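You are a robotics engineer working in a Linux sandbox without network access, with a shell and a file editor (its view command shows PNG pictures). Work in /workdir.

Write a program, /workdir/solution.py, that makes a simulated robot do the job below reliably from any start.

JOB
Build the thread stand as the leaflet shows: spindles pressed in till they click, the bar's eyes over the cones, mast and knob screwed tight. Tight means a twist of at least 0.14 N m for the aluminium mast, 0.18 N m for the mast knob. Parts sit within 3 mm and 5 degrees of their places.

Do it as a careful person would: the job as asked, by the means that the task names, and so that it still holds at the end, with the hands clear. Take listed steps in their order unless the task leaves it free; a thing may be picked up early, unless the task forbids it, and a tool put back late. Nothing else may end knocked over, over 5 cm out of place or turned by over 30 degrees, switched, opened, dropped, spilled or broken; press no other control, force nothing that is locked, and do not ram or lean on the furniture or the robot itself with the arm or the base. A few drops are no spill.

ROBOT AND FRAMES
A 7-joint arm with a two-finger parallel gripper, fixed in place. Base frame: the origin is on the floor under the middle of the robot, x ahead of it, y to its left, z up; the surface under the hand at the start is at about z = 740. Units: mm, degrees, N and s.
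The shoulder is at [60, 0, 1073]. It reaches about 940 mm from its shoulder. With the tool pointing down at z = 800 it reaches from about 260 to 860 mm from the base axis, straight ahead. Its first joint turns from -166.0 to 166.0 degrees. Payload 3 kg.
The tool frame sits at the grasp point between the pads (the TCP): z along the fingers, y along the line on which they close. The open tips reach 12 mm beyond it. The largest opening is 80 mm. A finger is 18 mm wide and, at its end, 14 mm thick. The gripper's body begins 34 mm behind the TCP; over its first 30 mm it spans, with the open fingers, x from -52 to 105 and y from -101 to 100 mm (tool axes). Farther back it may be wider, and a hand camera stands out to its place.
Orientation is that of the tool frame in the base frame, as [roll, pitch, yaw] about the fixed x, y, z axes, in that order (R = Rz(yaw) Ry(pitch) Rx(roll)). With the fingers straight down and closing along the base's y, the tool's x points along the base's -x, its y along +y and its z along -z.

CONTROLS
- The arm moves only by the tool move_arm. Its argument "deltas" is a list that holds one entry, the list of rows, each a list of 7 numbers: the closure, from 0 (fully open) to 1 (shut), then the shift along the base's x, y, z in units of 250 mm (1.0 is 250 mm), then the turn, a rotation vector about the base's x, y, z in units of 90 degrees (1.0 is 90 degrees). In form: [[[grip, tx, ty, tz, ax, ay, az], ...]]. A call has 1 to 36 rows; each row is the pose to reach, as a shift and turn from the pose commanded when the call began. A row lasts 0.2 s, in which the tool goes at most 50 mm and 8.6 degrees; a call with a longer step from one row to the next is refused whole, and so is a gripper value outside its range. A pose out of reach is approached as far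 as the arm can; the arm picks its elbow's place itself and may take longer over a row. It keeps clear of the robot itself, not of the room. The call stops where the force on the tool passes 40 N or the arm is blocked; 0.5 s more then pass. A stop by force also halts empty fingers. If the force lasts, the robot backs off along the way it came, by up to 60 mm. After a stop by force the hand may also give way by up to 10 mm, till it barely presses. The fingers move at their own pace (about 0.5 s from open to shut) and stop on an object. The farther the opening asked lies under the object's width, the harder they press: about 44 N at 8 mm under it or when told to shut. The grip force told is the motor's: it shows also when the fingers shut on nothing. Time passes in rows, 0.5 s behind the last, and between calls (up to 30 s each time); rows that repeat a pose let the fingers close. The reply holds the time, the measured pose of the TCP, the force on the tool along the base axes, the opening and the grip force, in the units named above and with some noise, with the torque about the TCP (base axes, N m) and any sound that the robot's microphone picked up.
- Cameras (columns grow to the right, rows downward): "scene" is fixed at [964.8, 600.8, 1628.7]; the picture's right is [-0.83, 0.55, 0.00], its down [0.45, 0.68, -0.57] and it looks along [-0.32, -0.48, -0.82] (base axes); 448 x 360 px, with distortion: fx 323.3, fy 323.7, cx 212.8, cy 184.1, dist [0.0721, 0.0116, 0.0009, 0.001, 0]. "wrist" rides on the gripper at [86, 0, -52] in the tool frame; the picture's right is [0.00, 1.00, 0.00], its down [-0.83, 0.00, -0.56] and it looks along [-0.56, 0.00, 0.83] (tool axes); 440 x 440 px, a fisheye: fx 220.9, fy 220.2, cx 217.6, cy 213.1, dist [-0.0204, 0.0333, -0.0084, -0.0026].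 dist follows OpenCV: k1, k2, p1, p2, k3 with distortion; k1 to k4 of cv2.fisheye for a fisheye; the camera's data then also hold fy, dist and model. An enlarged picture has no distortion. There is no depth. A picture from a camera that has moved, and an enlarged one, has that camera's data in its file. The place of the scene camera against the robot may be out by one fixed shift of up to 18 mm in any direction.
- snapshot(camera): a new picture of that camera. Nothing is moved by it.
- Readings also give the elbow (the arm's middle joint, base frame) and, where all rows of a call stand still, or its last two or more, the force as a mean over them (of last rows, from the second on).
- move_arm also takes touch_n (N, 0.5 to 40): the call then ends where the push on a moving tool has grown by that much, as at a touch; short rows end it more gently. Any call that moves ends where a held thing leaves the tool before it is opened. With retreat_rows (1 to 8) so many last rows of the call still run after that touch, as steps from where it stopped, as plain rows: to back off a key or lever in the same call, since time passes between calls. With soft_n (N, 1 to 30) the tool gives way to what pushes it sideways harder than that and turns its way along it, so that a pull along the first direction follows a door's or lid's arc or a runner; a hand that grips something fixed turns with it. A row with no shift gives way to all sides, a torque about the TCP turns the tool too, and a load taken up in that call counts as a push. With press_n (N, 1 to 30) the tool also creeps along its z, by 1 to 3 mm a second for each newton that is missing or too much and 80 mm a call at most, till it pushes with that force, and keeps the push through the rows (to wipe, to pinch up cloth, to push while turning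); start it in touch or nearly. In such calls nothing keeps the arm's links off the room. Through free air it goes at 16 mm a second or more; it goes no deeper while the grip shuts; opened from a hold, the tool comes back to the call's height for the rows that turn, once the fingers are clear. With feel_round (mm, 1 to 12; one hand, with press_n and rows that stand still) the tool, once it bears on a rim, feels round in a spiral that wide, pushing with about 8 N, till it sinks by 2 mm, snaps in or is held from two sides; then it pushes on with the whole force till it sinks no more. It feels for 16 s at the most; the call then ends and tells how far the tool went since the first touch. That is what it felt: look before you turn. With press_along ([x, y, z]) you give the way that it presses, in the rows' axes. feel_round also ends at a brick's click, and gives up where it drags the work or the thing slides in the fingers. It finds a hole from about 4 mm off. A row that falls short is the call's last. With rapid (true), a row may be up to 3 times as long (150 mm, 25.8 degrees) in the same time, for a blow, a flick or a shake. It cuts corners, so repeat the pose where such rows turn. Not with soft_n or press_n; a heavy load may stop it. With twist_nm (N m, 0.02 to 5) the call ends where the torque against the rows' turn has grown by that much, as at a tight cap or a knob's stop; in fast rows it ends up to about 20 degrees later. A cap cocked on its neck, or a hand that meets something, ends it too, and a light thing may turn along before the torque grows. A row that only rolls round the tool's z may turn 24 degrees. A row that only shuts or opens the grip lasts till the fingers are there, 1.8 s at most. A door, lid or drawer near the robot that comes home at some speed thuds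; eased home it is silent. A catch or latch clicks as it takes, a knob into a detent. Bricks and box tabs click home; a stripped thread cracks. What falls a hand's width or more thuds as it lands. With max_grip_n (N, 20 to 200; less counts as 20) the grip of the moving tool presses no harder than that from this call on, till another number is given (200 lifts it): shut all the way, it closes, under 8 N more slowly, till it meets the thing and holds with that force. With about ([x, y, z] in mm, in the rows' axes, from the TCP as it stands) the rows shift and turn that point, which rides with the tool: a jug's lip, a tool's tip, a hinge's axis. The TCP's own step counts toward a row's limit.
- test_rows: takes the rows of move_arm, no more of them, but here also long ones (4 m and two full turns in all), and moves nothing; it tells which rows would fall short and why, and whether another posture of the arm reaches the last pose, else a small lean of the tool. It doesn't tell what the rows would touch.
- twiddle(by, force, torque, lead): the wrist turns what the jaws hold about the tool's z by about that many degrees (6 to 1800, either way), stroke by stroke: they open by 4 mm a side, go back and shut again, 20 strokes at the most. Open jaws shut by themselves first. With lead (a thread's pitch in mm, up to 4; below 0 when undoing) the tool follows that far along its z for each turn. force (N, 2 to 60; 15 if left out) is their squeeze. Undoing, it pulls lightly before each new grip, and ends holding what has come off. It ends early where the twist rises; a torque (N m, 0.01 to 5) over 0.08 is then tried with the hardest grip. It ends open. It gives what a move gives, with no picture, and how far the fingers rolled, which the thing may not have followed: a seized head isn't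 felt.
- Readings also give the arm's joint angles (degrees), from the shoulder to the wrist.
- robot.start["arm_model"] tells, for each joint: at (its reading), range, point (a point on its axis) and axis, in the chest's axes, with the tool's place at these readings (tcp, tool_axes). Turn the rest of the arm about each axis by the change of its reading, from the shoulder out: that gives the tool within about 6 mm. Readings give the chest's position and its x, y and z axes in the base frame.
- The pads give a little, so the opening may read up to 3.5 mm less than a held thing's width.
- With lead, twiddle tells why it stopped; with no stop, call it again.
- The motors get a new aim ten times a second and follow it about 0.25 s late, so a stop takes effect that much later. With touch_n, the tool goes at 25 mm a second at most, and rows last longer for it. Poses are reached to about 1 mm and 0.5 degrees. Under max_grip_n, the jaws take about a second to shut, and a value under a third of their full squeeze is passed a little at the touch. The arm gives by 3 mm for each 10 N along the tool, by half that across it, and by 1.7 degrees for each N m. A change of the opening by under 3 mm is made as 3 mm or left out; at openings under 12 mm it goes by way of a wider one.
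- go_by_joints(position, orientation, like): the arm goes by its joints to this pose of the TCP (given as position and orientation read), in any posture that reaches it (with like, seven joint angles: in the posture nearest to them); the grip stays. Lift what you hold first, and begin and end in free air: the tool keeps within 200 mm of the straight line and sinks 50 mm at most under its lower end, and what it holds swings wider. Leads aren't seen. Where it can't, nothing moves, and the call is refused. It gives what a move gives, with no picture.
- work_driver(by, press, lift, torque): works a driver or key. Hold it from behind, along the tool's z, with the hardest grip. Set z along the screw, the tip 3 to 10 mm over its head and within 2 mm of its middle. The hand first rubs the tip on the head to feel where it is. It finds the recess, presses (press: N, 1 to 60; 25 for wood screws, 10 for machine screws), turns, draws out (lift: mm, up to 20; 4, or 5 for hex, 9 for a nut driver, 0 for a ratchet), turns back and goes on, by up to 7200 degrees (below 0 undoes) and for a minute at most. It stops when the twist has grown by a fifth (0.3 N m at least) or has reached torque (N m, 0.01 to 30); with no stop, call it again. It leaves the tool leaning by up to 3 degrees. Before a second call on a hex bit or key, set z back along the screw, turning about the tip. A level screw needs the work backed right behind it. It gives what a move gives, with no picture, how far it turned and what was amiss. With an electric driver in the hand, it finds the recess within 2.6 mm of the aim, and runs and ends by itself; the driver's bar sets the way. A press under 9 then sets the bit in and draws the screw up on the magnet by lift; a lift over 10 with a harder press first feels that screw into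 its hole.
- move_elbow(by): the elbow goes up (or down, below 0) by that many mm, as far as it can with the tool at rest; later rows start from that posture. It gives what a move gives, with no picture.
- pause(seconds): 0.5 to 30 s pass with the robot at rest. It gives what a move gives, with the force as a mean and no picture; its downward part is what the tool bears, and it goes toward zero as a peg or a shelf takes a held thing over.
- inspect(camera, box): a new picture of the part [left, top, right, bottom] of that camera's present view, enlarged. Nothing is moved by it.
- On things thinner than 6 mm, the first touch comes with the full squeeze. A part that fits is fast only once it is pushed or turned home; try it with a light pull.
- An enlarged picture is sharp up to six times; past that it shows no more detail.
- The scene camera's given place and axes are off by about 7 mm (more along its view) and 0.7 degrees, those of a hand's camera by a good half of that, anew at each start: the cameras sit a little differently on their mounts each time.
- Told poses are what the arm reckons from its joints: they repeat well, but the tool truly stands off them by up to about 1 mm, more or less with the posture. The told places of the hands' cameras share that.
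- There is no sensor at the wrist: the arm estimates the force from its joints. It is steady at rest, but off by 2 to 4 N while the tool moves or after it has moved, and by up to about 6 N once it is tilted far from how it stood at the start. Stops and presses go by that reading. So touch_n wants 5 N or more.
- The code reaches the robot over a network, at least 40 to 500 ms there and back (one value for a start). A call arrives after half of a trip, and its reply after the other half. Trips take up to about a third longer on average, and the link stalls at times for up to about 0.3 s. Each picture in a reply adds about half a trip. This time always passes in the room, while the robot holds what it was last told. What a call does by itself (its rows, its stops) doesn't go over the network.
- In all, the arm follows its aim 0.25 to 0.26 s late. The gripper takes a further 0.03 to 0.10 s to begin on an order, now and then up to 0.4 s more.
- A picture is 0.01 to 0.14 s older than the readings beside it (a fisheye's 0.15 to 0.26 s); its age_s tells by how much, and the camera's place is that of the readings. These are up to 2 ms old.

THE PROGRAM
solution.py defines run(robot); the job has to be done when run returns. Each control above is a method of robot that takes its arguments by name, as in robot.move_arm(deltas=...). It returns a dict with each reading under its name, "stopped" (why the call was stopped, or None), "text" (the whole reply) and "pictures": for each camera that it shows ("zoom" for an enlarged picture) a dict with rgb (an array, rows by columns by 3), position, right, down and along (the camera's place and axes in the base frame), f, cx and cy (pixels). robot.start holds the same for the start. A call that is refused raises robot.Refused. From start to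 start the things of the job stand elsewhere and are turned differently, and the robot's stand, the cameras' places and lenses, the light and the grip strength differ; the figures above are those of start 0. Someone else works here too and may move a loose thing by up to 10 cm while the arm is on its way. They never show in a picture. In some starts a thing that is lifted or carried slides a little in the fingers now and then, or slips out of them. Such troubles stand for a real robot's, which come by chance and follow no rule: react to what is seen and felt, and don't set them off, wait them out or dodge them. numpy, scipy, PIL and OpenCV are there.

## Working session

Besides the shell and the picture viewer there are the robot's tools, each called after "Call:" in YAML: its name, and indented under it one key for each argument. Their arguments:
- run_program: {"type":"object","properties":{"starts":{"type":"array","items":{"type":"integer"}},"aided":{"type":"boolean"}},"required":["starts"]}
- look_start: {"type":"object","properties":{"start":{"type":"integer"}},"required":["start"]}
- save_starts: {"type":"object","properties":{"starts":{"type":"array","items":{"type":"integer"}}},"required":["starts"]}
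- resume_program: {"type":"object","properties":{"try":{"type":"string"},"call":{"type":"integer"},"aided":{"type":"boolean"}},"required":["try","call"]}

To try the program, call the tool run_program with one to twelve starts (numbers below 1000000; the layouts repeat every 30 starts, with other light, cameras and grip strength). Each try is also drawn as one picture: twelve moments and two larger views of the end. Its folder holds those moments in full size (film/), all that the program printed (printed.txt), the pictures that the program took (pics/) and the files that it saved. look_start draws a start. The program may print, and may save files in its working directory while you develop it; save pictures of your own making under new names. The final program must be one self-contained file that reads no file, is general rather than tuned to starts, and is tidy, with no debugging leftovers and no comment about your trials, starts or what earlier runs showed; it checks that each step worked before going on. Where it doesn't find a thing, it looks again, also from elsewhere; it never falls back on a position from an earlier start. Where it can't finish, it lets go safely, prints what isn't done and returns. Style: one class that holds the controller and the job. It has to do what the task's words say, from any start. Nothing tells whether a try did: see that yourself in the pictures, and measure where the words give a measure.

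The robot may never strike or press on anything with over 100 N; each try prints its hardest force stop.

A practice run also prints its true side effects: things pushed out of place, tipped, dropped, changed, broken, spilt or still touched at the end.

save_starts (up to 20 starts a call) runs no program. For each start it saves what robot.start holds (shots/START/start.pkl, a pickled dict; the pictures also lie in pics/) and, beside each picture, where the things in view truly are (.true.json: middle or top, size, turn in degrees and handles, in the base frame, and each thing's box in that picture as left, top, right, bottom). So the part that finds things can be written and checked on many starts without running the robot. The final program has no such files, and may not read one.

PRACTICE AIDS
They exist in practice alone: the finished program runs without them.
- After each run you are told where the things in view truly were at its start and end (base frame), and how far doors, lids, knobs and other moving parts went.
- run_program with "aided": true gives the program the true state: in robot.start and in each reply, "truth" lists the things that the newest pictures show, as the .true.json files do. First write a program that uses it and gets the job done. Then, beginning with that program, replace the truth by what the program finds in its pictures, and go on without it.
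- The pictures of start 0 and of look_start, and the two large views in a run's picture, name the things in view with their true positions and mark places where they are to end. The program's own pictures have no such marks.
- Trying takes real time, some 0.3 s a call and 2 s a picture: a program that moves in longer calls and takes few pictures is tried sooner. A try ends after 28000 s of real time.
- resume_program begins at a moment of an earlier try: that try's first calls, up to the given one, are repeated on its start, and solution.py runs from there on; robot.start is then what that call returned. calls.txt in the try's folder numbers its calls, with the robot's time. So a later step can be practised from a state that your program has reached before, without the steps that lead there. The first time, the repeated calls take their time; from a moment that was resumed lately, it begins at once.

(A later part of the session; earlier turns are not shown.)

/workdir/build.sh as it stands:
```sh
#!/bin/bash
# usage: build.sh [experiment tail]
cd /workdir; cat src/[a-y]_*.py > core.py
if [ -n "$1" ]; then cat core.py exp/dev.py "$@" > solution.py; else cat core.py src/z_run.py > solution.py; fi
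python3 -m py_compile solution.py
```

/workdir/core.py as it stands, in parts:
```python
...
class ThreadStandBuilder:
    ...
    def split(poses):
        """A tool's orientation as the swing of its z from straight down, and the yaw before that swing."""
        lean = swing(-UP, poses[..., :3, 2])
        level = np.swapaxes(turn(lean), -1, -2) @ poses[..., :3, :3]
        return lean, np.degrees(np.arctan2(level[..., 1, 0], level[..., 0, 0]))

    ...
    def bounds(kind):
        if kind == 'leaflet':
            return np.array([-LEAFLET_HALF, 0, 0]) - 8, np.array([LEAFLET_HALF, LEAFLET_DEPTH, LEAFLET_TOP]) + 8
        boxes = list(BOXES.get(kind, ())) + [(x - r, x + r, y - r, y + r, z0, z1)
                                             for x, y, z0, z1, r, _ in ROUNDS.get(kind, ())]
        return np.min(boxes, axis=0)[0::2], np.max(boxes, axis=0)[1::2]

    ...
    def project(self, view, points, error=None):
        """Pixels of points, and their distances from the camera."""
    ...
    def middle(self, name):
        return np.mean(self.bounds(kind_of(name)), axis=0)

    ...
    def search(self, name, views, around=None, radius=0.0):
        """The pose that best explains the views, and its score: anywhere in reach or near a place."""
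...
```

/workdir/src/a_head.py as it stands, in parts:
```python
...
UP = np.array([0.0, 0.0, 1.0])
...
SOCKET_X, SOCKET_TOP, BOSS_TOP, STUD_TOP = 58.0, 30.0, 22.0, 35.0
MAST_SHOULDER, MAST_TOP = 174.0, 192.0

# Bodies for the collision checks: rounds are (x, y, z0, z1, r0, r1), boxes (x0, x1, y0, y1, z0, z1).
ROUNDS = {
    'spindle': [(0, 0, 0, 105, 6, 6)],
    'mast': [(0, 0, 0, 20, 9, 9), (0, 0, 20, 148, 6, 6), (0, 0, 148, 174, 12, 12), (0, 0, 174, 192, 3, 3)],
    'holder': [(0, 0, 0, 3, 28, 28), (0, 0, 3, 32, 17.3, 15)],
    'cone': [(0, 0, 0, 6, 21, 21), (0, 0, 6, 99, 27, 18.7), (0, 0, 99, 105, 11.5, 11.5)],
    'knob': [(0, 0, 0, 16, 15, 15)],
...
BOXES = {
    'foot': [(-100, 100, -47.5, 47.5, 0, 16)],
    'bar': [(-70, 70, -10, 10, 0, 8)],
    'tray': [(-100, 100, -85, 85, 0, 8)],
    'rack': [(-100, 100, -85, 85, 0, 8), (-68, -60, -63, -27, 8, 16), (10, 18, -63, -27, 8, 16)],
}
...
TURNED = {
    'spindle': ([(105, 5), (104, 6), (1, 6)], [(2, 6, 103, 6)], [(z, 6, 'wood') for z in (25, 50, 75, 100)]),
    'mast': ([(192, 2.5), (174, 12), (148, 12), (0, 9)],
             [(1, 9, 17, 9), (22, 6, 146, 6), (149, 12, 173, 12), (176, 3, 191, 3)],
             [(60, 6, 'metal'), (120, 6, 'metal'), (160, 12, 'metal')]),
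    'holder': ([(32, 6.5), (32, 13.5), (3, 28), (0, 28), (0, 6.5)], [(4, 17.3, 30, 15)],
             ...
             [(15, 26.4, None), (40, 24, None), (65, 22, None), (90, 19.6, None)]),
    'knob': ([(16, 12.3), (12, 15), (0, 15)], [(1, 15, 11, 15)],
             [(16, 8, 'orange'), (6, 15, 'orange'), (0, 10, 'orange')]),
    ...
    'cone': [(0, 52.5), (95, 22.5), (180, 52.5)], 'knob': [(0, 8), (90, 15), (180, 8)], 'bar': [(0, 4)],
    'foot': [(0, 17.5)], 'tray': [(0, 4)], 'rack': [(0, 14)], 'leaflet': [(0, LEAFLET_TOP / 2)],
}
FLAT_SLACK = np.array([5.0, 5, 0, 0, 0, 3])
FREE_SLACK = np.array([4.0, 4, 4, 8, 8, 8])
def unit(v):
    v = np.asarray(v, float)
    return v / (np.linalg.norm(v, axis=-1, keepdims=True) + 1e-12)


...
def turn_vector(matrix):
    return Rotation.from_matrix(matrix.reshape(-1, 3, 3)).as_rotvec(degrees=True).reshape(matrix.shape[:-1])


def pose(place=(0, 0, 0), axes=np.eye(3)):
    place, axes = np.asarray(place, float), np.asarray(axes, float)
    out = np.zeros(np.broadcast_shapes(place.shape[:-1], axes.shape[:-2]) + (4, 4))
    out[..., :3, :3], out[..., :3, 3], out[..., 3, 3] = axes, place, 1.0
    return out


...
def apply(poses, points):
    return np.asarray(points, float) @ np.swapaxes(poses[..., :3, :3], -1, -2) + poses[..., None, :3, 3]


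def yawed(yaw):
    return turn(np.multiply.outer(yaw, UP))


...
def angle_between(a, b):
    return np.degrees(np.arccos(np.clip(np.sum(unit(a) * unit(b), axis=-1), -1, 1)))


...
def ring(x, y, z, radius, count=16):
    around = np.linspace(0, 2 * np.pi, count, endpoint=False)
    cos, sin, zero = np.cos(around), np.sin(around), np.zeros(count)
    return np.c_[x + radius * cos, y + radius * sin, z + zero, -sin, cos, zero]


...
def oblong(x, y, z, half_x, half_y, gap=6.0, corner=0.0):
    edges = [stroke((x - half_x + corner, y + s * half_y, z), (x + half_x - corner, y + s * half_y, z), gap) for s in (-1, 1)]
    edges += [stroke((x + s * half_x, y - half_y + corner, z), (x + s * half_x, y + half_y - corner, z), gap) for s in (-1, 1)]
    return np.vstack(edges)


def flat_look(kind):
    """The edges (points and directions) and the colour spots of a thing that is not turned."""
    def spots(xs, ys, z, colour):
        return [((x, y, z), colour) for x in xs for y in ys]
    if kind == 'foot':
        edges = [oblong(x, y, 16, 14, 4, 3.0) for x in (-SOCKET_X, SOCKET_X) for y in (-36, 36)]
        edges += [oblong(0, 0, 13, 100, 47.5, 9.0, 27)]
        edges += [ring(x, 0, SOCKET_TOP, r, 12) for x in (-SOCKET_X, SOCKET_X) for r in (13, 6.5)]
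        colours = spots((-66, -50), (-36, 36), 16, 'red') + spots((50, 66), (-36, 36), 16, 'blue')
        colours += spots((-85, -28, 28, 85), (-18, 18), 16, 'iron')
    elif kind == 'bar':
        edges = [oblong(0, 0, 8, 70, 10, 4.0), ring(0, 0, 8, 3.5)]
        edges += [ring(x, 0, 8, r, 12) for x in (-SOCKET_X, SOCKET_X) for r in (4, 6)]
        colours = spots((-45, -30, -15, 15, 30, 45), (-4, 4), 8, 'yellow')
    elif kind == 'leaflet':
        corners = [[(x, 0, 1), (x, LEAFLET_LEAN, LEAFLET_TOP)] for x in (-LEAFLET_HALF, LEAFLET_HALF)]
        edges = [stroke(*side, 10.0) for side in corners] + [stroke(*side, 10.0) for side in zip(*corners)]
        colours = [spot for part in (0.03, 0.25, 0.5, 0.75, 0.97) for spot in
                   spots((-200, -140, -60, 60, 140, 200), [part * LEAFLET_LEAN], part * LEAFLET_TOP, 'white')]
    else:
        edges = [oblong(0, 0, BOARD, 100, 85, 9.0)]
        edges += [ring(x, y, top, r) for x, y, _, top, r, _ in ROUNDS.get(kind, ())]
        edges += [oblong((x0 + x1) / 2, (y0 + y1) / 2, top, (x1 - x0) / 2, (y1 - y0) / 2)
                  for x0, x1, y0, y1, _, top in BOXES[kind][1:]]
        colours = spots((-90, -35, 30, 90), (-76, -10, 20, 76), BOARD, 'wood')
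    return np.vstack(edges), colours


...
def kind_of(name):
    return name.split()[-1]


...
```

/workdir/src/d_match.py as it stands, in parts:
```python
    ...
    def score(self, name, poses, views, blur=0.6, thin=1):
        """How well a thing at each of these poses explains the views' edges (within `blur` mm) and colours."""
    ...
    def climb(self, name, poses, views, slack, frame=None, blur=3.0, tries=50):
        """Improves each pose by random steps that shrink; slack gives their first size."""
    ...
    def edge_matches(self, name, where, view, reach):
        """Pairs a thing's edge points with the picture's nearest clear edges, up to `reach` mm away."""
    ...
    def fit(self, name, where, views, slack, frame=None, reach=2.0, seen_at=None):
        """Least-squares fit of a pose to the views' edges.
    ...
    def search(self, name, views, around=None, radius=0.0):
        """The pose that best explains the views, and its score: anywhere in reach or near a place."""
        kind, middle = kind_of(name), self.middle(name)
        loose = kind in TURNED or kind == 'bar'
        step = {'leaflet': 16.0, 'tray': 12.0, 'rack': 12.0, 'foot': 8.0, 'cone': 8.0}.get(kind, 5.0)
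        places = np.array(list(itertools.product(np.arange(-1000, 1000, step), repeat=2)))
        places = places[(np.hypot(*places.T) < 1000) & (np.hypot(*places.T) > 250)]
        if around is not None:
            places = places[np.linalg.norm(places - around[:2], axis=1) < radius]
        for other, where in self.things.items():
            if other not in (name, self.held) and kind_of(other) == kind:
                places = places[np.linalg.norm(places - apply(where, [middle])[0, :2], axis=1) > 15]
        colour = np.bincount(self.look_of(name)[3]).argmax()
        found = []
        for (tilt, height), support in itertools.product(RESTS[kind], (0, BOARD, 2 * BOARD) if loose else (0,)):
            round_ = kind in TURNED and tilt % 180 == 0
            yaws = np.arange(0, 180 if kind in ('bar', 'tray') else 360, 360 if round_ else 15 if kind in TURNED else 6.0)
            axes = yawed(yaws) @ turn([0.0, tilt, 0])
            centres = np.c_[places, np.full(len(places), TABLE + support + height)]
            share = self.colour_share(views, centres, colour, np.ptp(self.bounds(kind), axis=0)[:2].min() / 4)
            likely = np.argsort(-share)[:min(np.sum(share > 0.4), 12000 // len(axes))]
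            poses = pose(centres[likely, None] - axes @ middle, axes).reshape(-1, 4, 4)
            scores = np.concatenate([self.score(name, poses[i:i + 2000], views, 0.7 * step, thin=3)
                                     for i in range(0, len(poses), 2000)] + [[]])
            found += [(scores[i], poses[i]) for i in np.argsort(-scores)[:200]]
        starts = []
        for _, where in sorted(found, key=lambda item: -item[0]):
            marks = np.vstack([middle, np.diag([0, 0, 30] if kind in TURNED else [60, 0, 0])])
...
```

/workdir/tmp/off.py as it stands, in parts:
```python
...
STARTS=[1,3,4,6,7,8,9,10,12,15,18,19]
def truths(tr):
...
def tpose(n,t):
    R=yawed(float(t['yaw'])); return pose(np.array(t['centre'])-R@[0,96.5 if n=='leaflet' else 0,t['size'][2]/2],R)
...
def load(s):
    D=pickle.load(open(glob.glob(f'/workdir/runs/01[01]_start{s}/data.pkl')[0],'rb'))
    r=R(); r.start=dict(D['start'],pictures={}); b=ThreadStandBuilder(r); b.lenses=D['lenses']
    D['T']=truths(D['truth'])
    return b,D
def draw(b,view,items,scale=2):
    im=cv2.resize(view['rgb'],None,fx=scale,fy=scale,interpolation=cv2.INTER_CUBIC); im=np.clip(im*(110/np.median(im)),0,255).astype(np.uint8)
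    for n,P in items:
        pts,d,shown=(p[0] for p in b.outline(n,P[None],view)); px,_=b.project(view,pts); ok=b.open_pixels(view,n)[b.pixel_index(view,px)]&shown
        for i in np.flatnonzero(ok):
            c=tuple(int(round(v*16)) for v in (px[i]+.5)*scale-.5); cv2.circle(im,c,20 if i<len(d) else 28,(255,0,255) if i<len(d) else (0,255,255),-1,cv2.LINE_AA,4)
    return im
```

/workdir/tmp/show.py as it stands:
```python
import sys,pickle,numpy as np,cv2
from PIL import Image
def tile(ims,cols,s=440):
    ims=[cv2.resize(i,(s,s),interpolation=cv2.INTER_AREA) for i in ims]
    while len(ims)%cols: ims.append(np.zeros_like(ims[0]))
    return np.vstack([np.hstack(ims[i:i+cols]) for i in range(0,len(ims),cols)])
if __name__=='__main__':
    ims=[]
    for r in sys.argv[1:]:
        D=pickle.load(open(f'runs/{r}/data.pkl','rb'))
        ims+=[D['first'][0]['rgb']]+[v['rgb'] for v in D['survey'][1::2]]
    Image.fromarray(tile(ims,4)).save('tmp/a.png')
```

View /workdir/tmp/a.png

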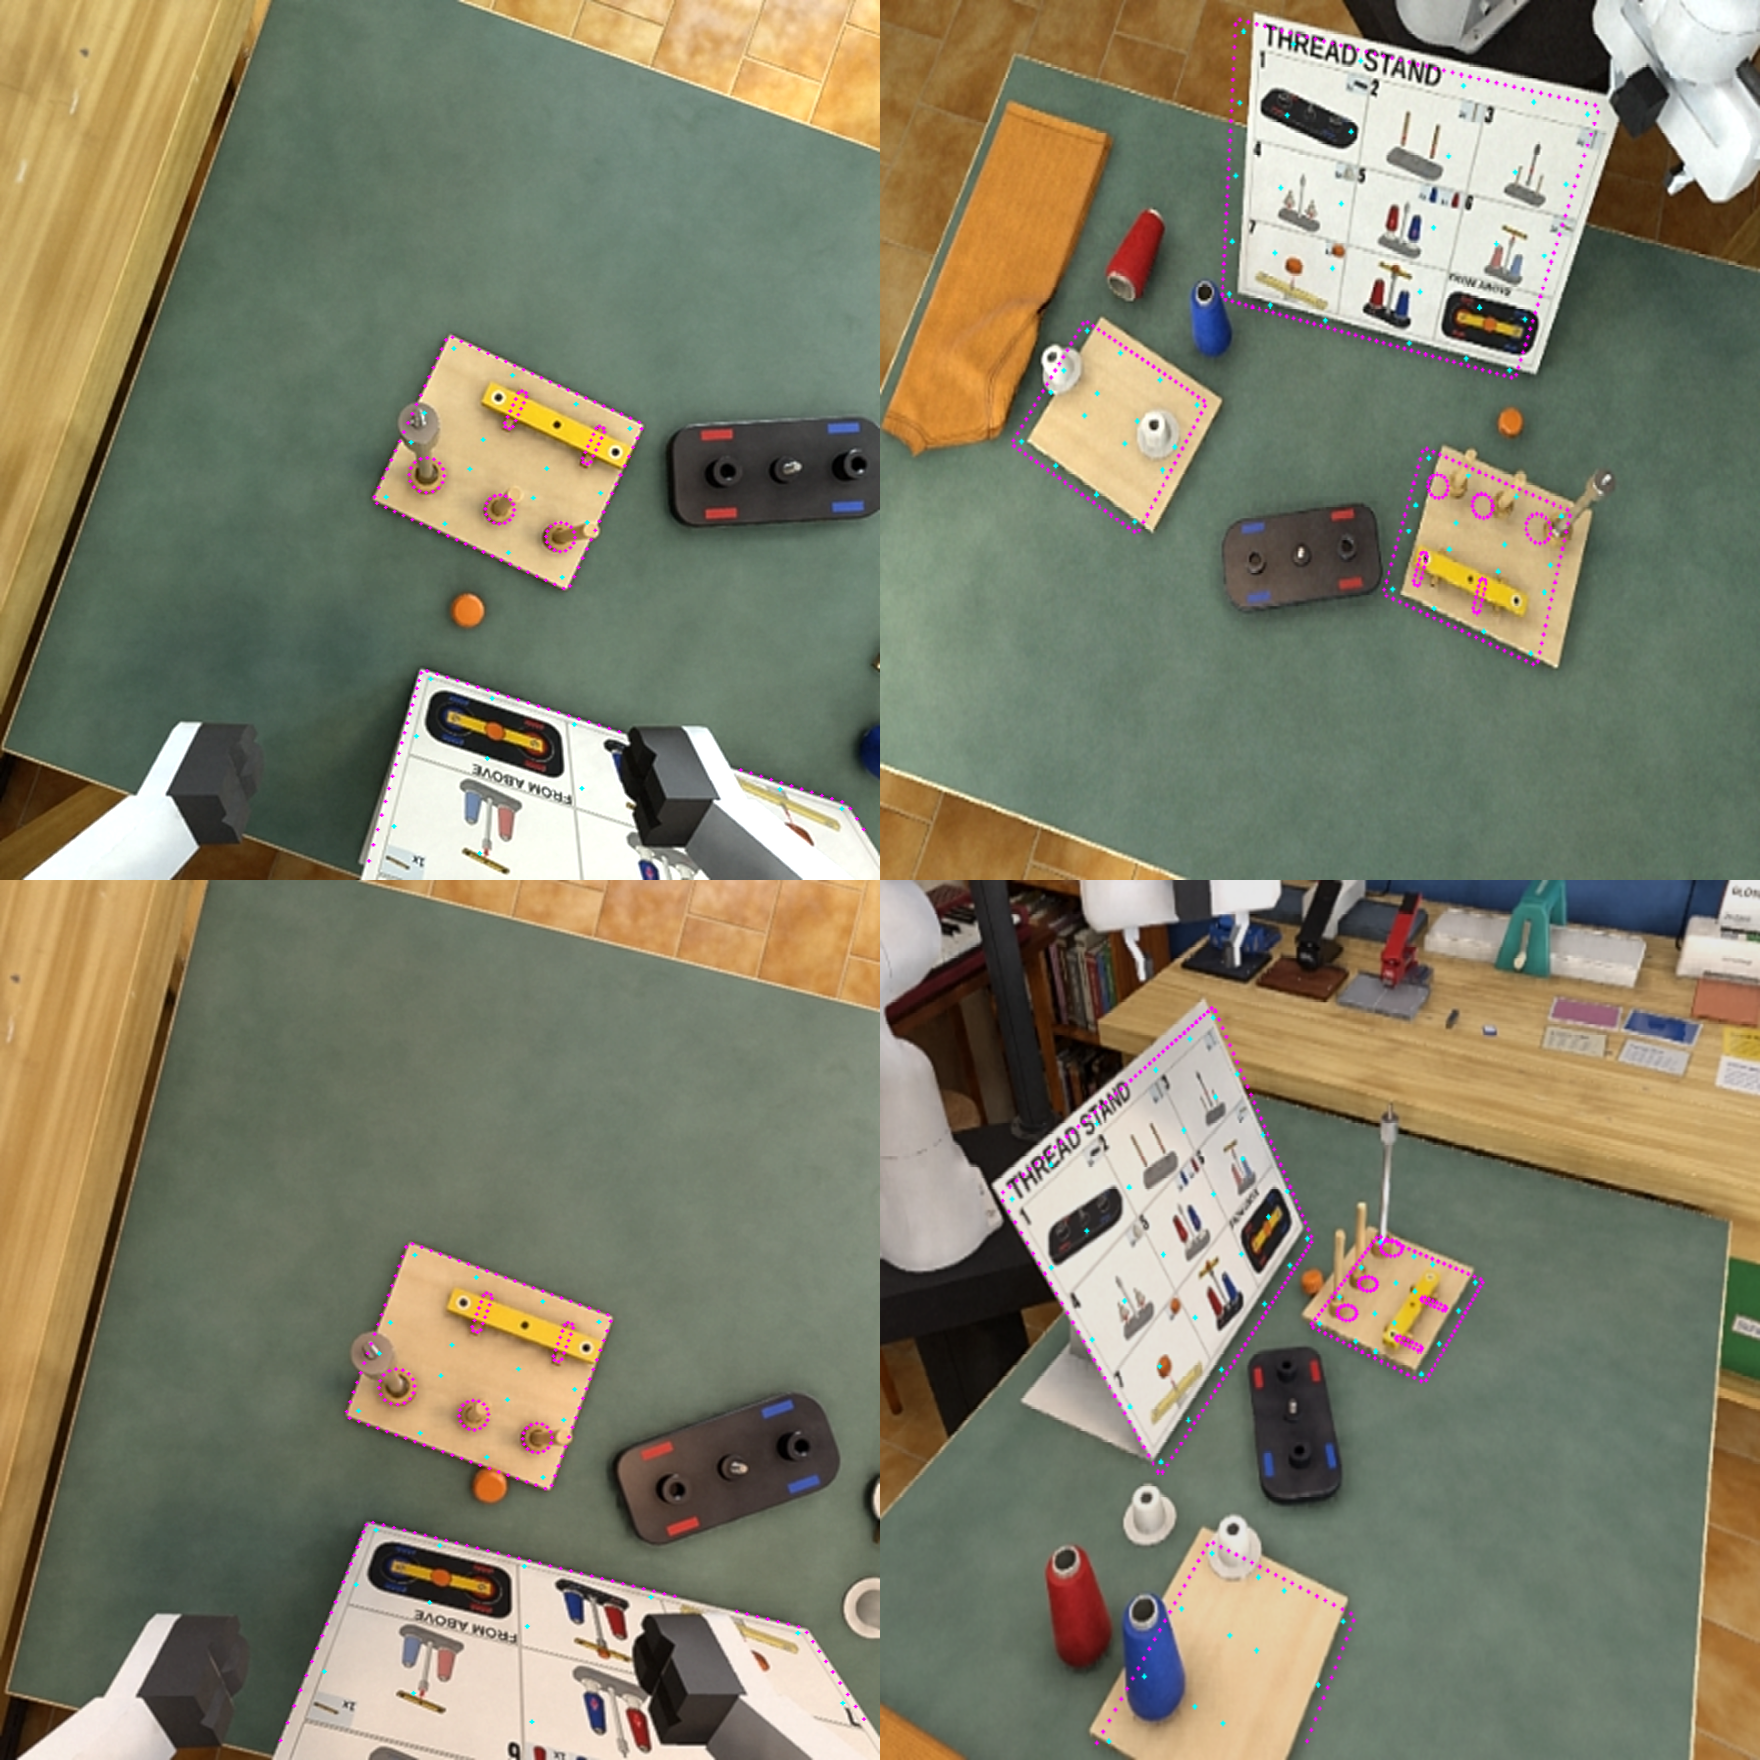

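```bash
cd /workdir; python3 - <<'E'
s=open('src/a_head.py').read()
s=s.replace("""        edges += [ring(x, y, top, r) for x, y, _, top, r, _ in ROUNDS.get(kind, ())]
        edges += [oblong((x0 + x1) / 2, (y0 + y1) / 2, top, (x1 - x0) / 2, (y1 - y0) / 2)
                  for x0, x1, y0, y1, _, top in BOXES[kind][1:]]
""","").replace(" 'rack': [(0, 14)],","")
s=s.replace("MAST_SHOULDER, MAST_TOP = 174.0, 192.0\n","""MAST_SHOULDER, MAST_TOP = 174.0, 192.0
# Where parts are kept on their board, the rack. The other board is the tray.
ON_RACK = {'first spindle': (-70, 45, 8), 'second spindle': (-10, 45, 8), 'mast': (62, 45, 8), 'bar': (-25, -45, 16)}
""")
open('src/a_head.py','w').write(s)
E
./build.sh exp/e4.py
cat > tmp/t2.py <<'E'
from off import *
names=sys.argv[1].split(','); starts=[int(a) for a in sys.argv[2:]] or STARTS
cal=pickle.load(open('cal.pkl','rb')); ims=[]
for s in starts:
    b,D=load(s); T=D['T']; V=D['survey'][1::2]; items=[]; line=f'{s:2d}'
    for n in names:
        if n!='leaflet' and 'leaflet' not in b.things: b.things['leaflet']=tpose('leaflet',T['leaflet'])
        if n not in('leaflet','foot'): b.camera_error=cal[s][0]
        t0=time.time(); W=D['first'] if n=='foot' else V+[D['first'][0]] if n=='leaflet' else V
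        P,sc=b.search(n,W)
        if P is None: line+=f' | {n} none'; continue
        b.things[n]=P; items.append((n,P)); c=apply(P,[b.middle(n)])[0]
        c2=[t for k,t in T.items() if k==n or kind_of(k)==kind_of(n)!='cone' or (k=='rack' and 'tray' in n)]
        if not c2: continue
        t=min(c2,key=lambda t:np.linalg.norm(c-t['centre']))
        yaw=(np.degrees(np.arctan2(P[1,0],P[0,0]))-t['yaw']+90)%180-90
        line+=f" | {n[:5]} {sc:.2f} {np.round(c-t['centre']).astype(int)} "+(f"t{angle_between(P[:3,2],UP):.0f}/{t['tilt']}" if kind_of(n) in TURNED else f'{yaw:.1f}')+f" {time.time()-t0:.1f}s"
    print(line,flush=True); ims.append(draw(b,V[1],items))
Image.fromarray(tile(ims[:6],3,640)).save('a.png')
E
cd tmp; python3 t2.py "leaflet,foot,tray,other tray,bar" > o1 & python3 t2.py "red cone,blue cone,first holder,second holder,knob" >o2; wait; cat o1 o2
```

```text
 1 | leafl 0.48 [-5 -1  0] -0.4 1.5s | foot 0.52 [-3 -4  0] -0.8 0.6s | tray 0.68 [  1   1 -10] -0.5 0.4s | other 0.57 [-1  0  0] -0.8 0.4s | bar 0.50 [1 1 1] -0.2 1.5s
 3 | leafl 0.63 [1 1 0] -0.3 1.8s | foot 0.57 [ 3 -1  0] -0.7 0.6s | tray 0.78 [  0  -1 -10] 0.3 0.4s | other 0.78 [  0  -1 -10] 0.5 0.3s | bar 0.54 [0 0 0] 0.6 1.6s
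 4 | leafl 0.58 [2 3 0] -0.3 1.6s | foot 0.55 [2 1 0] -0.2 0.6s | tray 0.69 [ -1   2 -10] 0.1 0.3s | other 0.70 [ -1   2 -10] 0.4 0.4s | bar 0.44 [-1  4 -4] 0.2 1.6s
 6 | leafl 0.56 [-2  3  0] 0.0 1.6s | foot 0.52 [-2  3  0] -0.3 0.7s | tray 0.74 [  0   1 -10] -0.1 0.4s | other 0.48 [  10 -353    0] 89.7 0.4s | bar 0.51 [ 1  2 -1] 0.7 1.3s
 7 | leafl 0.59 [0 2 0] 0.4 1.7s | foot 0.53 [1 6 0] -0.1 0.7s | tray 0.67 [ -1   1 -10] -0.1 0.3s | other 0.32 [   6 -342    0] -89.9 0.3s | bar 0.52 [-1  1  1] 0.4 1.2s
 8 | leafl 0.47 [-3  4  0] 0.2 1.3s | foot 0.50 [-1  6  0] -0.5 0.6s | tray 0.66 [  1  -1 -10] 0.4 0.4s | other 0.66 [  1  -1 -10] 0.4 0.4s | bar 0.48 [ 1 -1  0] 0.5 1.5s
 9 | leafl 0.50 [0 0 0] 0.0 1.8s | foot 0.50 [0 0 0] -0.3 0.8s | tray 0.46 [-2  2  0] 0.0 0.4s | other 0.70 [  0   0 -10] -0.2 0.4s | bar 0.51 [0 0 0] -0.8 1.4s
10 | leafl 0.46 [2 6 0] 0.5 1.7s | foot 0.54 [2 4 0] 0.2 0.6s | tray 0.73 [  0   0 -10] 0.1 0.4s | other 0.33 [-220 -238    0] -89.0 0.4s | bar 0.52 [0 0 1] -0.6 1.7s
12 | leafl 0.83 [-1  0  0] -0.4 1.6s | foot 0.54 [-2 -1  0] -0.5 0.7s | tray 0.59 [0 0 0] 0.4 0.4s | other 0.52 [  -1 -338    0] 88.9 0.4s | bar 0.58 [ 0  0 -2] -0.3 1.3s
15 | leafl 0.66 [-1  2  0] 0.6 1.7s | foot 0.54 [-1  2  0] -0.0 0.7s | tray 0.72 [ 0 -1  0] 0.4 0.3s | other 0.72 [ 0 -1  0] 0.2 0.3s | bar 0.49 [-1 -1 -1] 0.1 1.1s
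18 | leafl 0.55 [-5 -3  0] 0.6 1.7s | foot 0.48 [-4 -1  0] 0.3 0.6s | tray 0.69 [  1  -1 -10] -0.2 0.4s | other 0.70 [  1  -1 -10] -0.0 0.3s | bar 0.52 [ 0  0 -2] -0.2 1.6s
19 | leafl 0.61 [0 1 0] 0.8 1.5s | foot 0.50 [-1  1  0] 0.2 0.8s | tray 0.64 [  1  -1 -10] -0.2 0.4s | other 0.65 [  1  -2 -10] -0.0 0.4s | bar 0.51 [ 0 -1  0] -0.1 1.2s
 1 | red c 0.56 [-1  2  0] t91/95 1.3s | blue  0.43 [0 3 1] t2/0 0.6s | first 0.55 [ 0  0 -1] t2/0 2.8s | secon 0.49 [-2  2  4] t14/14 2.8s | knob 0.74 [ 1  1 -5] t171/0 2.1s
 3 | red c 0.46 [-2  0  6] t1/0 1.1s | blue  0.52 [-1  0  0] t2/0 0.8s | first 0.65 [-1 -1  1] t3/0 3.4s | secon 0.58 [ 0 -1  0] t13/13 3.4s | knob 0.84 [-1  2 -6] t176/0 2.1s
 4 | red c 0.56 [ 1  1 -3] t0/0 1.2s | blue  0.50 [-1  2  0] t99/95 0.8s | first 0.50 [ 1  1 -2] t3/0 4.2s | secon 0.48 [ 1  2 -1] t3/0 3.7s | knob 0.52 [-1  3 -5] t171/0 2.0s
 6 | red c 0.52 [ 1 -1 -2] t2/0 1.2s | blue  0.54 [0 0 0] t99/95 0.9s | first 0.57 [0 0 0] t12/14 3.2s | secon 0.52 [0 0 1] t2/0 3.6s | knob 0.74 [ 0  1 -3] t165/0 2.1s
 7 | red c 0.49 [ 0  1 -2] t0/0 1.2s | blue  0.36 [ 2  0 -4] t2/0 0.7s | first 0.53 [-2  3  2] t3/0 2.9s | secon 0.47 [-2  2  0] t2/0 3.4s | knob 0.58 [0 0 0] t177/22 1.8s
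 8 | red c 0.54 [ 1 -1 -3] t1/0 1.1s | blue  0.36 [1 0 0] t1/0 0.6s | first 0.54 [1 0 0] t10/12 3.4s | secon 0.54 [ 1 -1 -1] t10/12 3.2s | knob 0.54 [  1   1 -13] t175/0 1.4s
 9 | red c 0.51 [1 1 0] t91/95 1.1s | blue  0.39 [-2  2  3] t2/0 0.6s | first 0.54 [-2  0 -2] t5/0 1.9s | secon 0.53 [-1  0  0] t3/0 1.9s | knob 0.73 [0 0 3] t10/0 1.3s
10 | red c 0.58 [ 0 -1 -2] t3/0 1.1s | blue  0.61 [ 1 -1  0] t94/95 0.7s | first 0.65 [0 0 0] t2/0 1.8s | secon 0.58 [ 1  0 -2] t9/10 1.8s | knob 0.81 [-1  0 -4] t169/0 1.2s
12 | red c 0.59 [ 0 -1  0] t1/0 1.0s | blue  0.48 [ 0 -2  1] t3/0 0.6s | first 0.63 [ 1 -1  0] t1/0 1.9s | secon 0.58 [ 1 -1  0] t2/0 1.9s | knob 0.73 [ 1 -1 -4] t174/32 1.3s
15 | red c 0.48 [  3  -2 -13] t88/90 1.0s | blue  0.46 [0 0 0] t2/0 0.6s | first 0.60 [0 0 0] t1/0 1.7s | secon 0.58 [-1  0  1] t0/0 1.7s | knob 0.75 [-2 -2 -7] t173/0 1.2s
18 | red c 0.56 [ 0 -1  0] t1/0 1.1s | blue  0.44 [ 2 -2 -4] t2/0 0.6s | first 0.65 [1 0 2] t1/0 2.5s | secon 0.57 [0 0 0] t1/0 2.4s | knob 0.66 [ 1 -1 -5] t172/17 1.3s
19 | red c 0.56 [1 0 0] t92/95 1.1s | blue  0.51 [ 0 -1  0] t94/95 0.7s | first 0.52 [ 1  0 -2] t15/16 3.0s | secon 0.50 [ 1 -1 -1] t2/0 3.0s | knob 0.71 [-1  0 -6] t178/0 1.3s
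```

```bash
cd /workdir; python3 - <<'E'
s=open('src/d_match.py').read()
s=s.replace("apply(where, [middle])[0, :2], axis=1) > 15]","apply(where, [middle])[0, :2], axis=1) > 0.8 * width]")
s=s.replace("        loose = kind in TURNED or kind == 'bar'\n","        loose, width = kind in TURNED or kind == 'bar', np.ptp(self.bounds(kind), axis=0)[:2].min()\n")
s=s.replace("np.ptp(self.bounds(kind), axis=0)[:2].min() / 4)","width / 4)")
open('src/d_match.py','w').write(s)
s=open('src/a_head.py').read()
s=s.replace("'knob': ([(16, 12.3), (12, 15), (0, 15)]","'knob': ([(16, 12.3), (12, 15), (0, 15), (0, 3)]")
open('src/a_head.py','w').write(s)
E
./build.sh exp/e4.py
cat > tmp/t1.py <<'E'
from off import *
out={}
for s in STARTS:
    b,D=load(s); T=truths(D['truth']+D['t']['foot']); V=D['close']['foot']
    F=tpose('foot',T['foot']); t0=time.time()
    for n,t in T.items():
        if 'cone' in n and t['tilt']<45: b.things[n]=tpose(n,t)
    seen=[b.climb('foot',F[None],[v],FLAT_SLACK,blur=4,tries=150)[0] for v in V]
    F1=b.fit('foot',F,V,(5,5,2,0,0,3),reach=2,seen_at=seen); e1=b.camera_error
    F2=b.fit('foot',F1,V,(5,5,2,0,0,3),reach=2,seen_at=[F1]*len(V))
    per=np.array([b.fit('foot',F2,[v],FLAT_SLACK)[:2,3]-F2[:2,3] for v in V])
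    print(s,len(V),'d',F2[:3,3]-F[:3,3],turn_vector(F2[:3,:3]@F[:3,:3].T)[2].round(2),'err',b.camera_error,np.abs(e1-b.camera_error).max().round(2),'score',b.score('foot',F2[None],V),np.abs(per).max(1),round(time.time()-t0,1))
    out[s]=b.camera_error,F2
pickle.dump(out,open('cal.pkl','wb'))
E
cat > tmp/t4.py <<'E'
from off import *
import collections
cal=pickle.load(open('cal.pkl','rb')); n=sys.argv[1]; ims=[]; G=collections.defaultdict(list)
for s in STARTS:
    b,D=load(s); b.camera_error=cal[s][0]; V=D['close'][n]; T=D['T']; t=T[n]
    if 'cone' in n: t=truths(D['t'][n]).get(n,t)
    for k in ('rack','mast','first spindle','second spindle'): b.things[k]=tpose(k,T[k])
    if not V: continue
    c=np.array(t['centre'])
    if kind_of(n) in('spindle','mast','bar'): P=tpose(n,t)
    else: P,sc=b.search(n,V,c,15)
    P=b.climb(n,P[None],V,FREE_SLACK/2,blur=2,tries=150)[0]; P=b.fit(n,P,V,FREE_SLACK)
    sc=[b.score(n,P[None],[v])[0] for v in V]
    print(s,'d',apply(P,[b.middle(n)])[0]-c,'tilt %.1f'%angle_between(P[:3,2],UP),t['tilt'],'score',np.array(sc),'z0 %.2f'%P[2,3])
    ims+=[draw(b,v,[(n,P)]) for v in V]
    if t['tilt']==0:
        z=t['foot_top_z'][0]; P=pose(np.r_[P[:2,3],z+cal[s][1][2,3]-740],yawed(np.degrees(np.arctan2(P[1,0],P[0,0])))); P=b.fit(n,P,V,(3,3,0,0,0,3*(n=='bar')))
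    for v in V:
        m=b.edge_matches(n,P,v,1.5)
        if m is None: continue
        pts,px,nr,w=m; f=lambda q:np.sum((b.project(v,apply(P,q))[0]-px)*nr,1)
        r0=f(pts); rad=unit(pts*(1,1,0)); J=np.c_[f(pts+rad)-r0,f(pts+UP)-r0]
        for p,j,r,ww in zip(pts,J,r0,w):
            z,rr=round(p[2],1),round(np.hypot(*p[:2]),1)
            key=(z,rr) if any(abs(z-a)+abs(rr-c)<.11 for a,c in TURNED.get(kind_of(n),[[]])[0]) else ('flank',int(z//25)*25)
            G[key].append((*j,r,ww))
for k,L in sorted(G.items(),key=str):
    L=np.array(L); x=np.zeros(2)
    for _ in range(10):
        w=L[:,3]/(1+((L[:,2]+L[:,:2]@x)/.7)**2); x=-np.linalg.solve((L[:,:2].T*w)@L[:,:2]+np.diag([1,1 if k[0]!='flank' else 1e6]),(L[:,:2].T*w)@L[:,2])
    print(k,len(L),'dr,dz',x,'clear %.2f'%L[:,3].mean(),'inl %.2f'%(w.sum()/L[:,3].sum()))
Image.fromarray(tile(ims[int(sys.argv[2]) if len(sys.argv)>2 else 0:][:6],3,640)).save(f'a_{kind_of(n)}.png')
E
cd tmp; python3 t1.py; (python3 t4.py "first holder"; python3 t4.py knob; python3 t4.py "red cone") > o1 & (python3 t4.py mast; python3 t4.py "second spindle"; python3 t4.py bar) > o2; wait; cat o1 o2
```

```text
1 5 d [ 0.48 -0.44 -0.12] -0.1 err [ 4.39 -1.61 -0.99  0.04  0.22 -0.64] 0.03 score [0.63] [0.21 0.16 0.2  0.07 0.08] 1.2
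3 5 d [ 0.54 -1.    0.18] -0.32 err [ 0.36 -2.9  -1.34 -0.05 -0.06 -0.54] 0.05 score [0.73] [0.13 0.07 0.11 0.19 0.04] 1.1
4 5 d [-0.27  0.83 -1.54] -0.26 err [-3.52  0.16 -3.33  0.18  0.32  0.11] 0.05 score [0.63] [0.2  0.5  0.14 0.68 0.36] 1.1
6 5 d [ 1.05 -0.27  0.86] -0.6 err [ 3.17  4.65 -7.06  0.07 -0.01  0.16] 0.19 score [0.61] [0.11 0.87 0.1  0.49 0.55] 1.1
7 5 d [ 0.21 -0.03  0.28] 0.01 err [-5.84  0.78  2.29 -0.16  0.05 -0.17] 0.03 score [0.61] [0.13 0.05 0.08 0.09 0.2 ] 1.1
8 5 d [-0.12  0.23 -1.29] -0.5 err [-0.41  6.21  2.01  0.06  0.4   0.16] 0.04 score [0.6] [0.22 0.57 0.38 0.14 0.19] 1.1
9 5 d [-0.47 -0.17 -0.78] -0.46 err [-0.74  0.61 -3.82  0.18  0.49  0.14] 0.02 score [0.66] [0.05 0.07 0.09 0.13 0.36] 1.1
10 5 d [-0.5   0.45 -0.75] 0.05 err [ 2.28  4.24 -2.52 -0.11 -0.08 -0.2 ] 0.05 score [0.68] [0.23 0.04 0.28 0.36 0.09] 1.1
12 5 d [-0.2  -0.45  0.19] -0.33 err [ 4.02 -0.69 -0.57 -0.03 -0.17 -0.26] 0.02 score [0.71] [0.03 0.7  0.11 0.55 0.17] 1.1
15 5 d [-0.81 -0.74 -0.34] 0.03 err [ 0.65 -0.49 -0.99 -0.23 -0.18 -0.46] 0.02 score [0.68] [0.19 0.18 0.08 0.2  0.15] 1.1
18 5 d [-0.55 -0.02  0.38] 0.26 err [-0.75 -1.02  5.07 -0.33  0.23 -0.49] 0.09 score [0.63] [0.09 0.41 0.12 0.3  0.2 ] 1.1
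19 5 d [ 0.03 -1.   -0.05] -0.48 err [ 1.91  0.64 -1.74 -0.54 -0.08  0.29] 0.07 score [0.63] [0.12 0.07 0.07 0.12 0.2 ] 1.1
1 d [ 0.59  0.29 -0.32] tilt 13.5 14 score [0.64 0.67] z0 746.12
3 d [ 0.11 -1.06 -0.06] tilt 0.2 0 score [0.85 0.77] z0 739.94
4 d [-0.37  1.17 -2.63] tilt 0.4 0 score [0.62 0.73] z0 745.37
6 d [ 0.87 -1.18 -0.05] tilt 13.6 14 score [0.73 0.59] z0 746.40
7 d [-0.59 -0.34 -0.24] tilt 0.2 0 score [0.68 0.62] z0 747.76
8 d [ 0.63  0.46 -1.76] tilt 11.8 12 score [0.7  0.62] z0 743.57
9 d [-0.46 -0.04 -1.18] tilt 0.2 0 score [0.69 0.69] z0 746.82
10 d [-0.22  0.32 -0.96] tilt 0.2 0 score [0.73 0.75] z0 739.04
12 d [ 0.6  -0.94 -0.6 ] tilt 0.0 0 score [0.74 0.69] z0 747.40
15 d [-0.39  0.48 -0.57] tilt 0.2 0 score [0.69 0.58] z0 747.43
18 d [ 0.04 -0.3  -0.84] tilt 0.1 0 score [0.72 0.71] z0 739.16
19 d [ 0.36 -0.68 -0.17] tilt 0.2 0 score [0.68 0.68] z0 747.83
('flank', 0) 190 dr,dz [0.1 0. ] clear 0.39 inl 0.53
('flank', 25) 38 dr,dz [0.19 0.  ] clear 0.43 inl 0.51
(np.float64(-0.0), np.float64(28.0)) 649 dr,dz [0.21 0.68] clear 0.80 inl 0.50
(np.float64(3.0), np.float64(28.0)) 842 dr,dz [-0.02 -0.03] clear 0.82 inl 0.66
(np.float64(32.0), np.float64(13.5)) 600 dr,dz [0.02 0.18] clear 0.70 inl 0.58
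(np.float64(32.0), np.float64(6.5)) 432 dr,dz [-0.01 -0.91] clear 0.85 inl 0.65
1 d [ 0.28  0.2  -0.43] tilt 1.8 0 score [0.71 0.71] z0 739.58
3 d [-0.63 -0.05  0.71] tilt 0.7 0 score [0.82 0.9 ] z0 740.72
4 d [-1.54  0.43 -1.77] tilt 2.2 0 score [0.72 0.7 ] z0 746.23
6 d [ 0.08 -0.3  -0.44] tilt 7.0 0 score [0.67 0.68] z0 739.62
7 d [ 0.16 -0.29 -0.26] tilt 24.4 22 score [0.74 0.64] z0 745.46
8 d [-0.27 -0.38 -2.14] tilt 1.6 0 score [0.76 0.75] z0 745.86
9 d [-0.73 -0.77 -0.83] tilt 0.7 0 score [0.76 0.83] z0 739.17
10 d [-0.01  0.22 -1.23] tilt 1.7 0 score [0.81 0.85] z0 738.77
12 d [ 0.12 -0.99 -0.3 ] tilt 32.8 32 score [0.76 0.65] z0 746.98
15 d [-0.67 -0.8  -0.06] tilt 1.2 0 score [0.74 0.75] z0 739.94
18 d [-0.04 -0.52 -0.44] tilt 18.8 17 score [0.73 0.73] z0 743.99
19 d [-0.66 -0.19 -0.91] tilt 1.9 0 score [0.71 0.77] z0 747.09
('flank', 0) 96 dr,dz [-0.01 -0.  ] clear 0.42 inl 0.59
(np.float64(0.0), np.float64(15.0)) 354 dr,dz [-0.01  0.32] clear 0.69 inl 0.42
(np.float64(12.0), np.float64(15.0)) 374 dr,dz [-0.11  0.03] clear 0.69 inl 0.41
(np.float64(16.0), np.float64(12.3)) 576 dr,dz [-0.08 -0.25] clear 0.61 inl 0.35
1 d [-0.36  0.41 -1.28] tilt 94.2 95 score [0.53 0.7 ] z0 764.55
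3 d [ 0.19 -0.82 -0.45] tilt 0.1 0 score [0.67 0.6 ] z0 739.05
4 d [ 0.54  0.78 -2.82] tilt 0.2 0 score [0.49 0.6 ] z0 736.68
6 d [-0.24  0.12  1.32] tilt 2.0 0 score [0.39 0.63] z0 740.85
7 d [ 0.22 -0.96  0.14] tilt 0.1 0 score [0.53 0.58] z0 739.64
8 d [ 0.05  0.76 -6.86] tilt 0.6 0 score [0.52 0.37] z0 740.64
9 d [-0.46 -0.15 -2.15] tilt 94.4 95 score [0.66 0.62] z0 763.84
10 d [-0.4  -0.2  -2.47] tilt 0.1 0 score [0.56 0.54] z0 745.03
12 d [-0.4   0.01 -0.94] tilt 0.4 0 score [0.62 0.59] z0 746.56
15 d [-0.23 -0.44 -0.6 ] tilt 89.7 90 score [0.58 0.52] z0 772.10
18 d [-0.25 -0.17 -0.74] tilt 0.3 0 score [0.58 0.57] z0 738.76
19 d [-0.05 -0.27 -0.08] tilt 94.0 95 score [0.62 0.59] z0 765.61
('flank', 0) 170 dr,dz [0.07 0.  ] clear 0.54 inl 0.77
('flank', 25) 258 dr,dz [-0.03 -0.  ] clear 0.55 inl 0.75
('flank', 50) 252 dr,dz [-0.15 -0.  ] clear 0.59 inl 0.75
('flank', 75) 210 dr,dz [-0.24 -0.  ] clear 0.62 inl 0.71
(np.float64(0.0), np.float64(21.0)) 163 dr,dz [-0.3  -0.02] clear 0.65 inl 0.63
(np.float64(105.0), np.float64(10.3)) 387 dr,dz [-0.45  0.07] clear 0.81 inl 0.39
(np.float64(105.0), np.float64(11.5)) 421 dr,dz [-0.11 -0.04] clear 0.76 inl 0.49
(np.float64(8.0), np.float64(27.0)) 492 dr,dz [-0.14 -0.35] clear 0.66 inl 0.48
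(np.float64(96.0), np.float64(19.0)) 435 dr,dz [-0.27 -0.22] clear 0.49 inl 0.32
(np.float64(99.0), np.float64(17.5)) 530 dr,dz [ 0.11 -0.83] clear 0.67 inl 0.34
1 d [ 0.42 -0.04 -0.  ] tilt 0.2 0 score [0.34 0.36] z0 748.00
3 d [-0.45 -0.59 -0.04] tilt 0.1 0 score [0.34 0.42] z0 747.96
4 d [-1.52  1.04 -1.77] tilt 0.0 0 score [0.35 0.4 ] z0 746.23
6 d [-0.14  0.23  1.09] tilt 0.2 0 score [0.3  0.38] z0 749.09
7 d [-0.16 -0.07 -0.13] tilt 0.1 0 score [0.33 0.33] z0 747.87
8 d [-0.77 -0.19 -1.7 ] tilt 0.1 0 score [0.34 0.34] z0 746.30
9 d [-0.71  0.11 -1.23] tilt 0.2 0 score [0.31 0.37] z0 746.77
10 d [-0.21  0.27 -1.21] tilt 0.0 0 score [0.36 0.39] z0 746.79
12 d [-0.6  -0.66  0.18] tilt 0.3 0 score [0.36 0.41] z0 748.18
15 d [-0.47  0.03 -0.22] tilt 0.1 0 score [0.36 0.41] z0 747.78
18 d [-0.49 -0.15  0.4 ] tilt 0.0 0 score [0.38 0.36] z0 748.40
19 d [ 0.16 -0.4  -0.02] tilt 0.2 0 score [0.33 0.39] z0 747.98
('flank', 0) 48 dr,dz [-0. -0.] clear 0.34 inl 0.78
('flank', 100) 336 dr,dz [-0.06 -0.  ] clear 0.39 inl 0.75
('flank', 125) 96 dr,dz [-0.04  0.  ] clear 0.41 inl 0.77
('flank', 150) 288 dr,dz [-0.06  0.  ] clear 0.44 inl 0.69
('flank', 175) 144 dr,dz [-0.11 -0.  ] clear 0.56 inl 0.51
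('flank', 25) 288 dr,dz [0.01 0.  ] clear 0.34 inl 0.77
('flank', 50) 288 dr,dz [-0.01  0.  ] clear 0.35 inl 0.80
('flank', 75) 288 dr,dz [-0.04  0.  ] clear 0.38 inl 0.82
(np.float64(148.0), np.float64(12.0)) 312 dr,dz [-0.46  1.72] clear 0.54 inl 0.28
(np.float64(174.0), np.float64(12.0)) 552 dr,dz [-0.16  0.15] clear 0.68 inl 0.47
(np.float64(192.0), np.float64(2.5)) 336 dr,dz [-0.54 -0.18] clear 0.68 inl 0.51
1 d [ 0.29  0.34 -0.2 ] tilt 0.2 0 score [0.5  0.37] z0 747.30
3 d [ 0.02 -0.18  0.25] tilt 0.1 0 score [0.57 0.47] z0 747.75
4 d [-1.26  0.38 -1.19] tilt 0.2 0 score [0.48 0.43] z0 746.31
6 d [0.27 0.8  0.62] tilt 0.1 0 score [0.48 0.49] z0 748.12
7 d [ 0.31 -0.6   0.15] tilt 0.1 0 score [0.54 0.43] z0 747.65
8 d [-0.58  0.01 -1.8 ] tilt 0.1 0 score [0.54 0.44] z0 745.70
9 d [-0.35 -0.25 -0.76] tilt 0.1 0 score [0.54 0.36] z0 746.74
10 d [ 0.15 -0.06 -0.76] tilt 0.1 0 score [0.54 0.44] z0 746.74
12 d [-0.17 -0.56 -0.2 ] tilt 0.2 0 score [0.52 0.53] z0 747.30
15 d [ 0.68  0.43 -0.14] tilt 2.1 0 score [0.51 0.6 ] z0 747.39
18 d [-0.63 -0.01  0.09] tilt 0.1 0 score [0.53 0.38] z0 747.59
19 d [ 0.2  -0.33 -0.01] tilt 0.1 0 score [0.55 0.38] z0 747.49
('flank', 0) 142 dr,dz [ 0. -0.] clear 0.41 inl 0.79
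('flank', 100) 46 dr,dz [0.02 0.  ] clear 0.49 inl 0.70
('flank', 25) 276 dr,dz [-0.09  0.  ] clear 0.38 inl 0.66
('flank', 50) 276 dr,dz [-0.05  0.  ] clear 0.44 inl 0.77
('flank', 75) 276 dr,dz [-0.02  0.  ] clear 0.47 inl 0.71
(np.float64(104.0), np.float64(6.0)) 432 dr,dz [-0.03 -0.12] clear 0.67 inl 0.60
(np.float64(105.0), np.float64(5.0)) 408 dr,dz [0.03 0.03] clear 0.64 inl 0.55
1 d [ 0.15  0.45 -1.1 ] tilt 2.3 0 score [0.69 0.75] z0 754.90
3 d [-0.25 -0.47 -0.56] tilt 0.3 0 score [0.84 0.84] z0 755.44
4 d [-1.71  0.54 -2.47] tilt 0.3 0 score [0.68 0.72] z0 753.53
6 d [ 0.57 -1.17  0.19] tilt 0.2 0 score [0.71 0.77] z0 756.19
7 d [ 0.34  0.01 -0.31] tilt 0.1 0 score [0.67 0.71] z0 755.69
8 d [ 0.55 -0.3  -3.16] tilt 0.2 0 score [0.66 0.7 ] z0 752.84
9 d [-0.38  0.01 -2.42] tilt 0.1 0 score [0.75 0.78] z0 753.58
10 d [ 0.08  0.54 -1.81] tilt 0.2 0 score [0.77 0.79] z0 754.19
12 d [-0.21 -0.51 -0.84] tilt 1.8 0 score [0.74 0.84] z0 755.16
15 d [-0.11 -0.28 -0.65] tilt 1.8 0 score [0.71 0.78] z0 755.35
18 d [-0.11 -0.91 -0.51] tilt 0.9 0 score [0.69 0.76] z0 755.49
19 d [ 0.09 -0.59 -0.77] tilt 2.3 0 score [0.64 0.72] z0 755.23
('flank', 0) 3456 dr,dz [-0.05 -0.  ] clear 0.82 inl 0.63
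```

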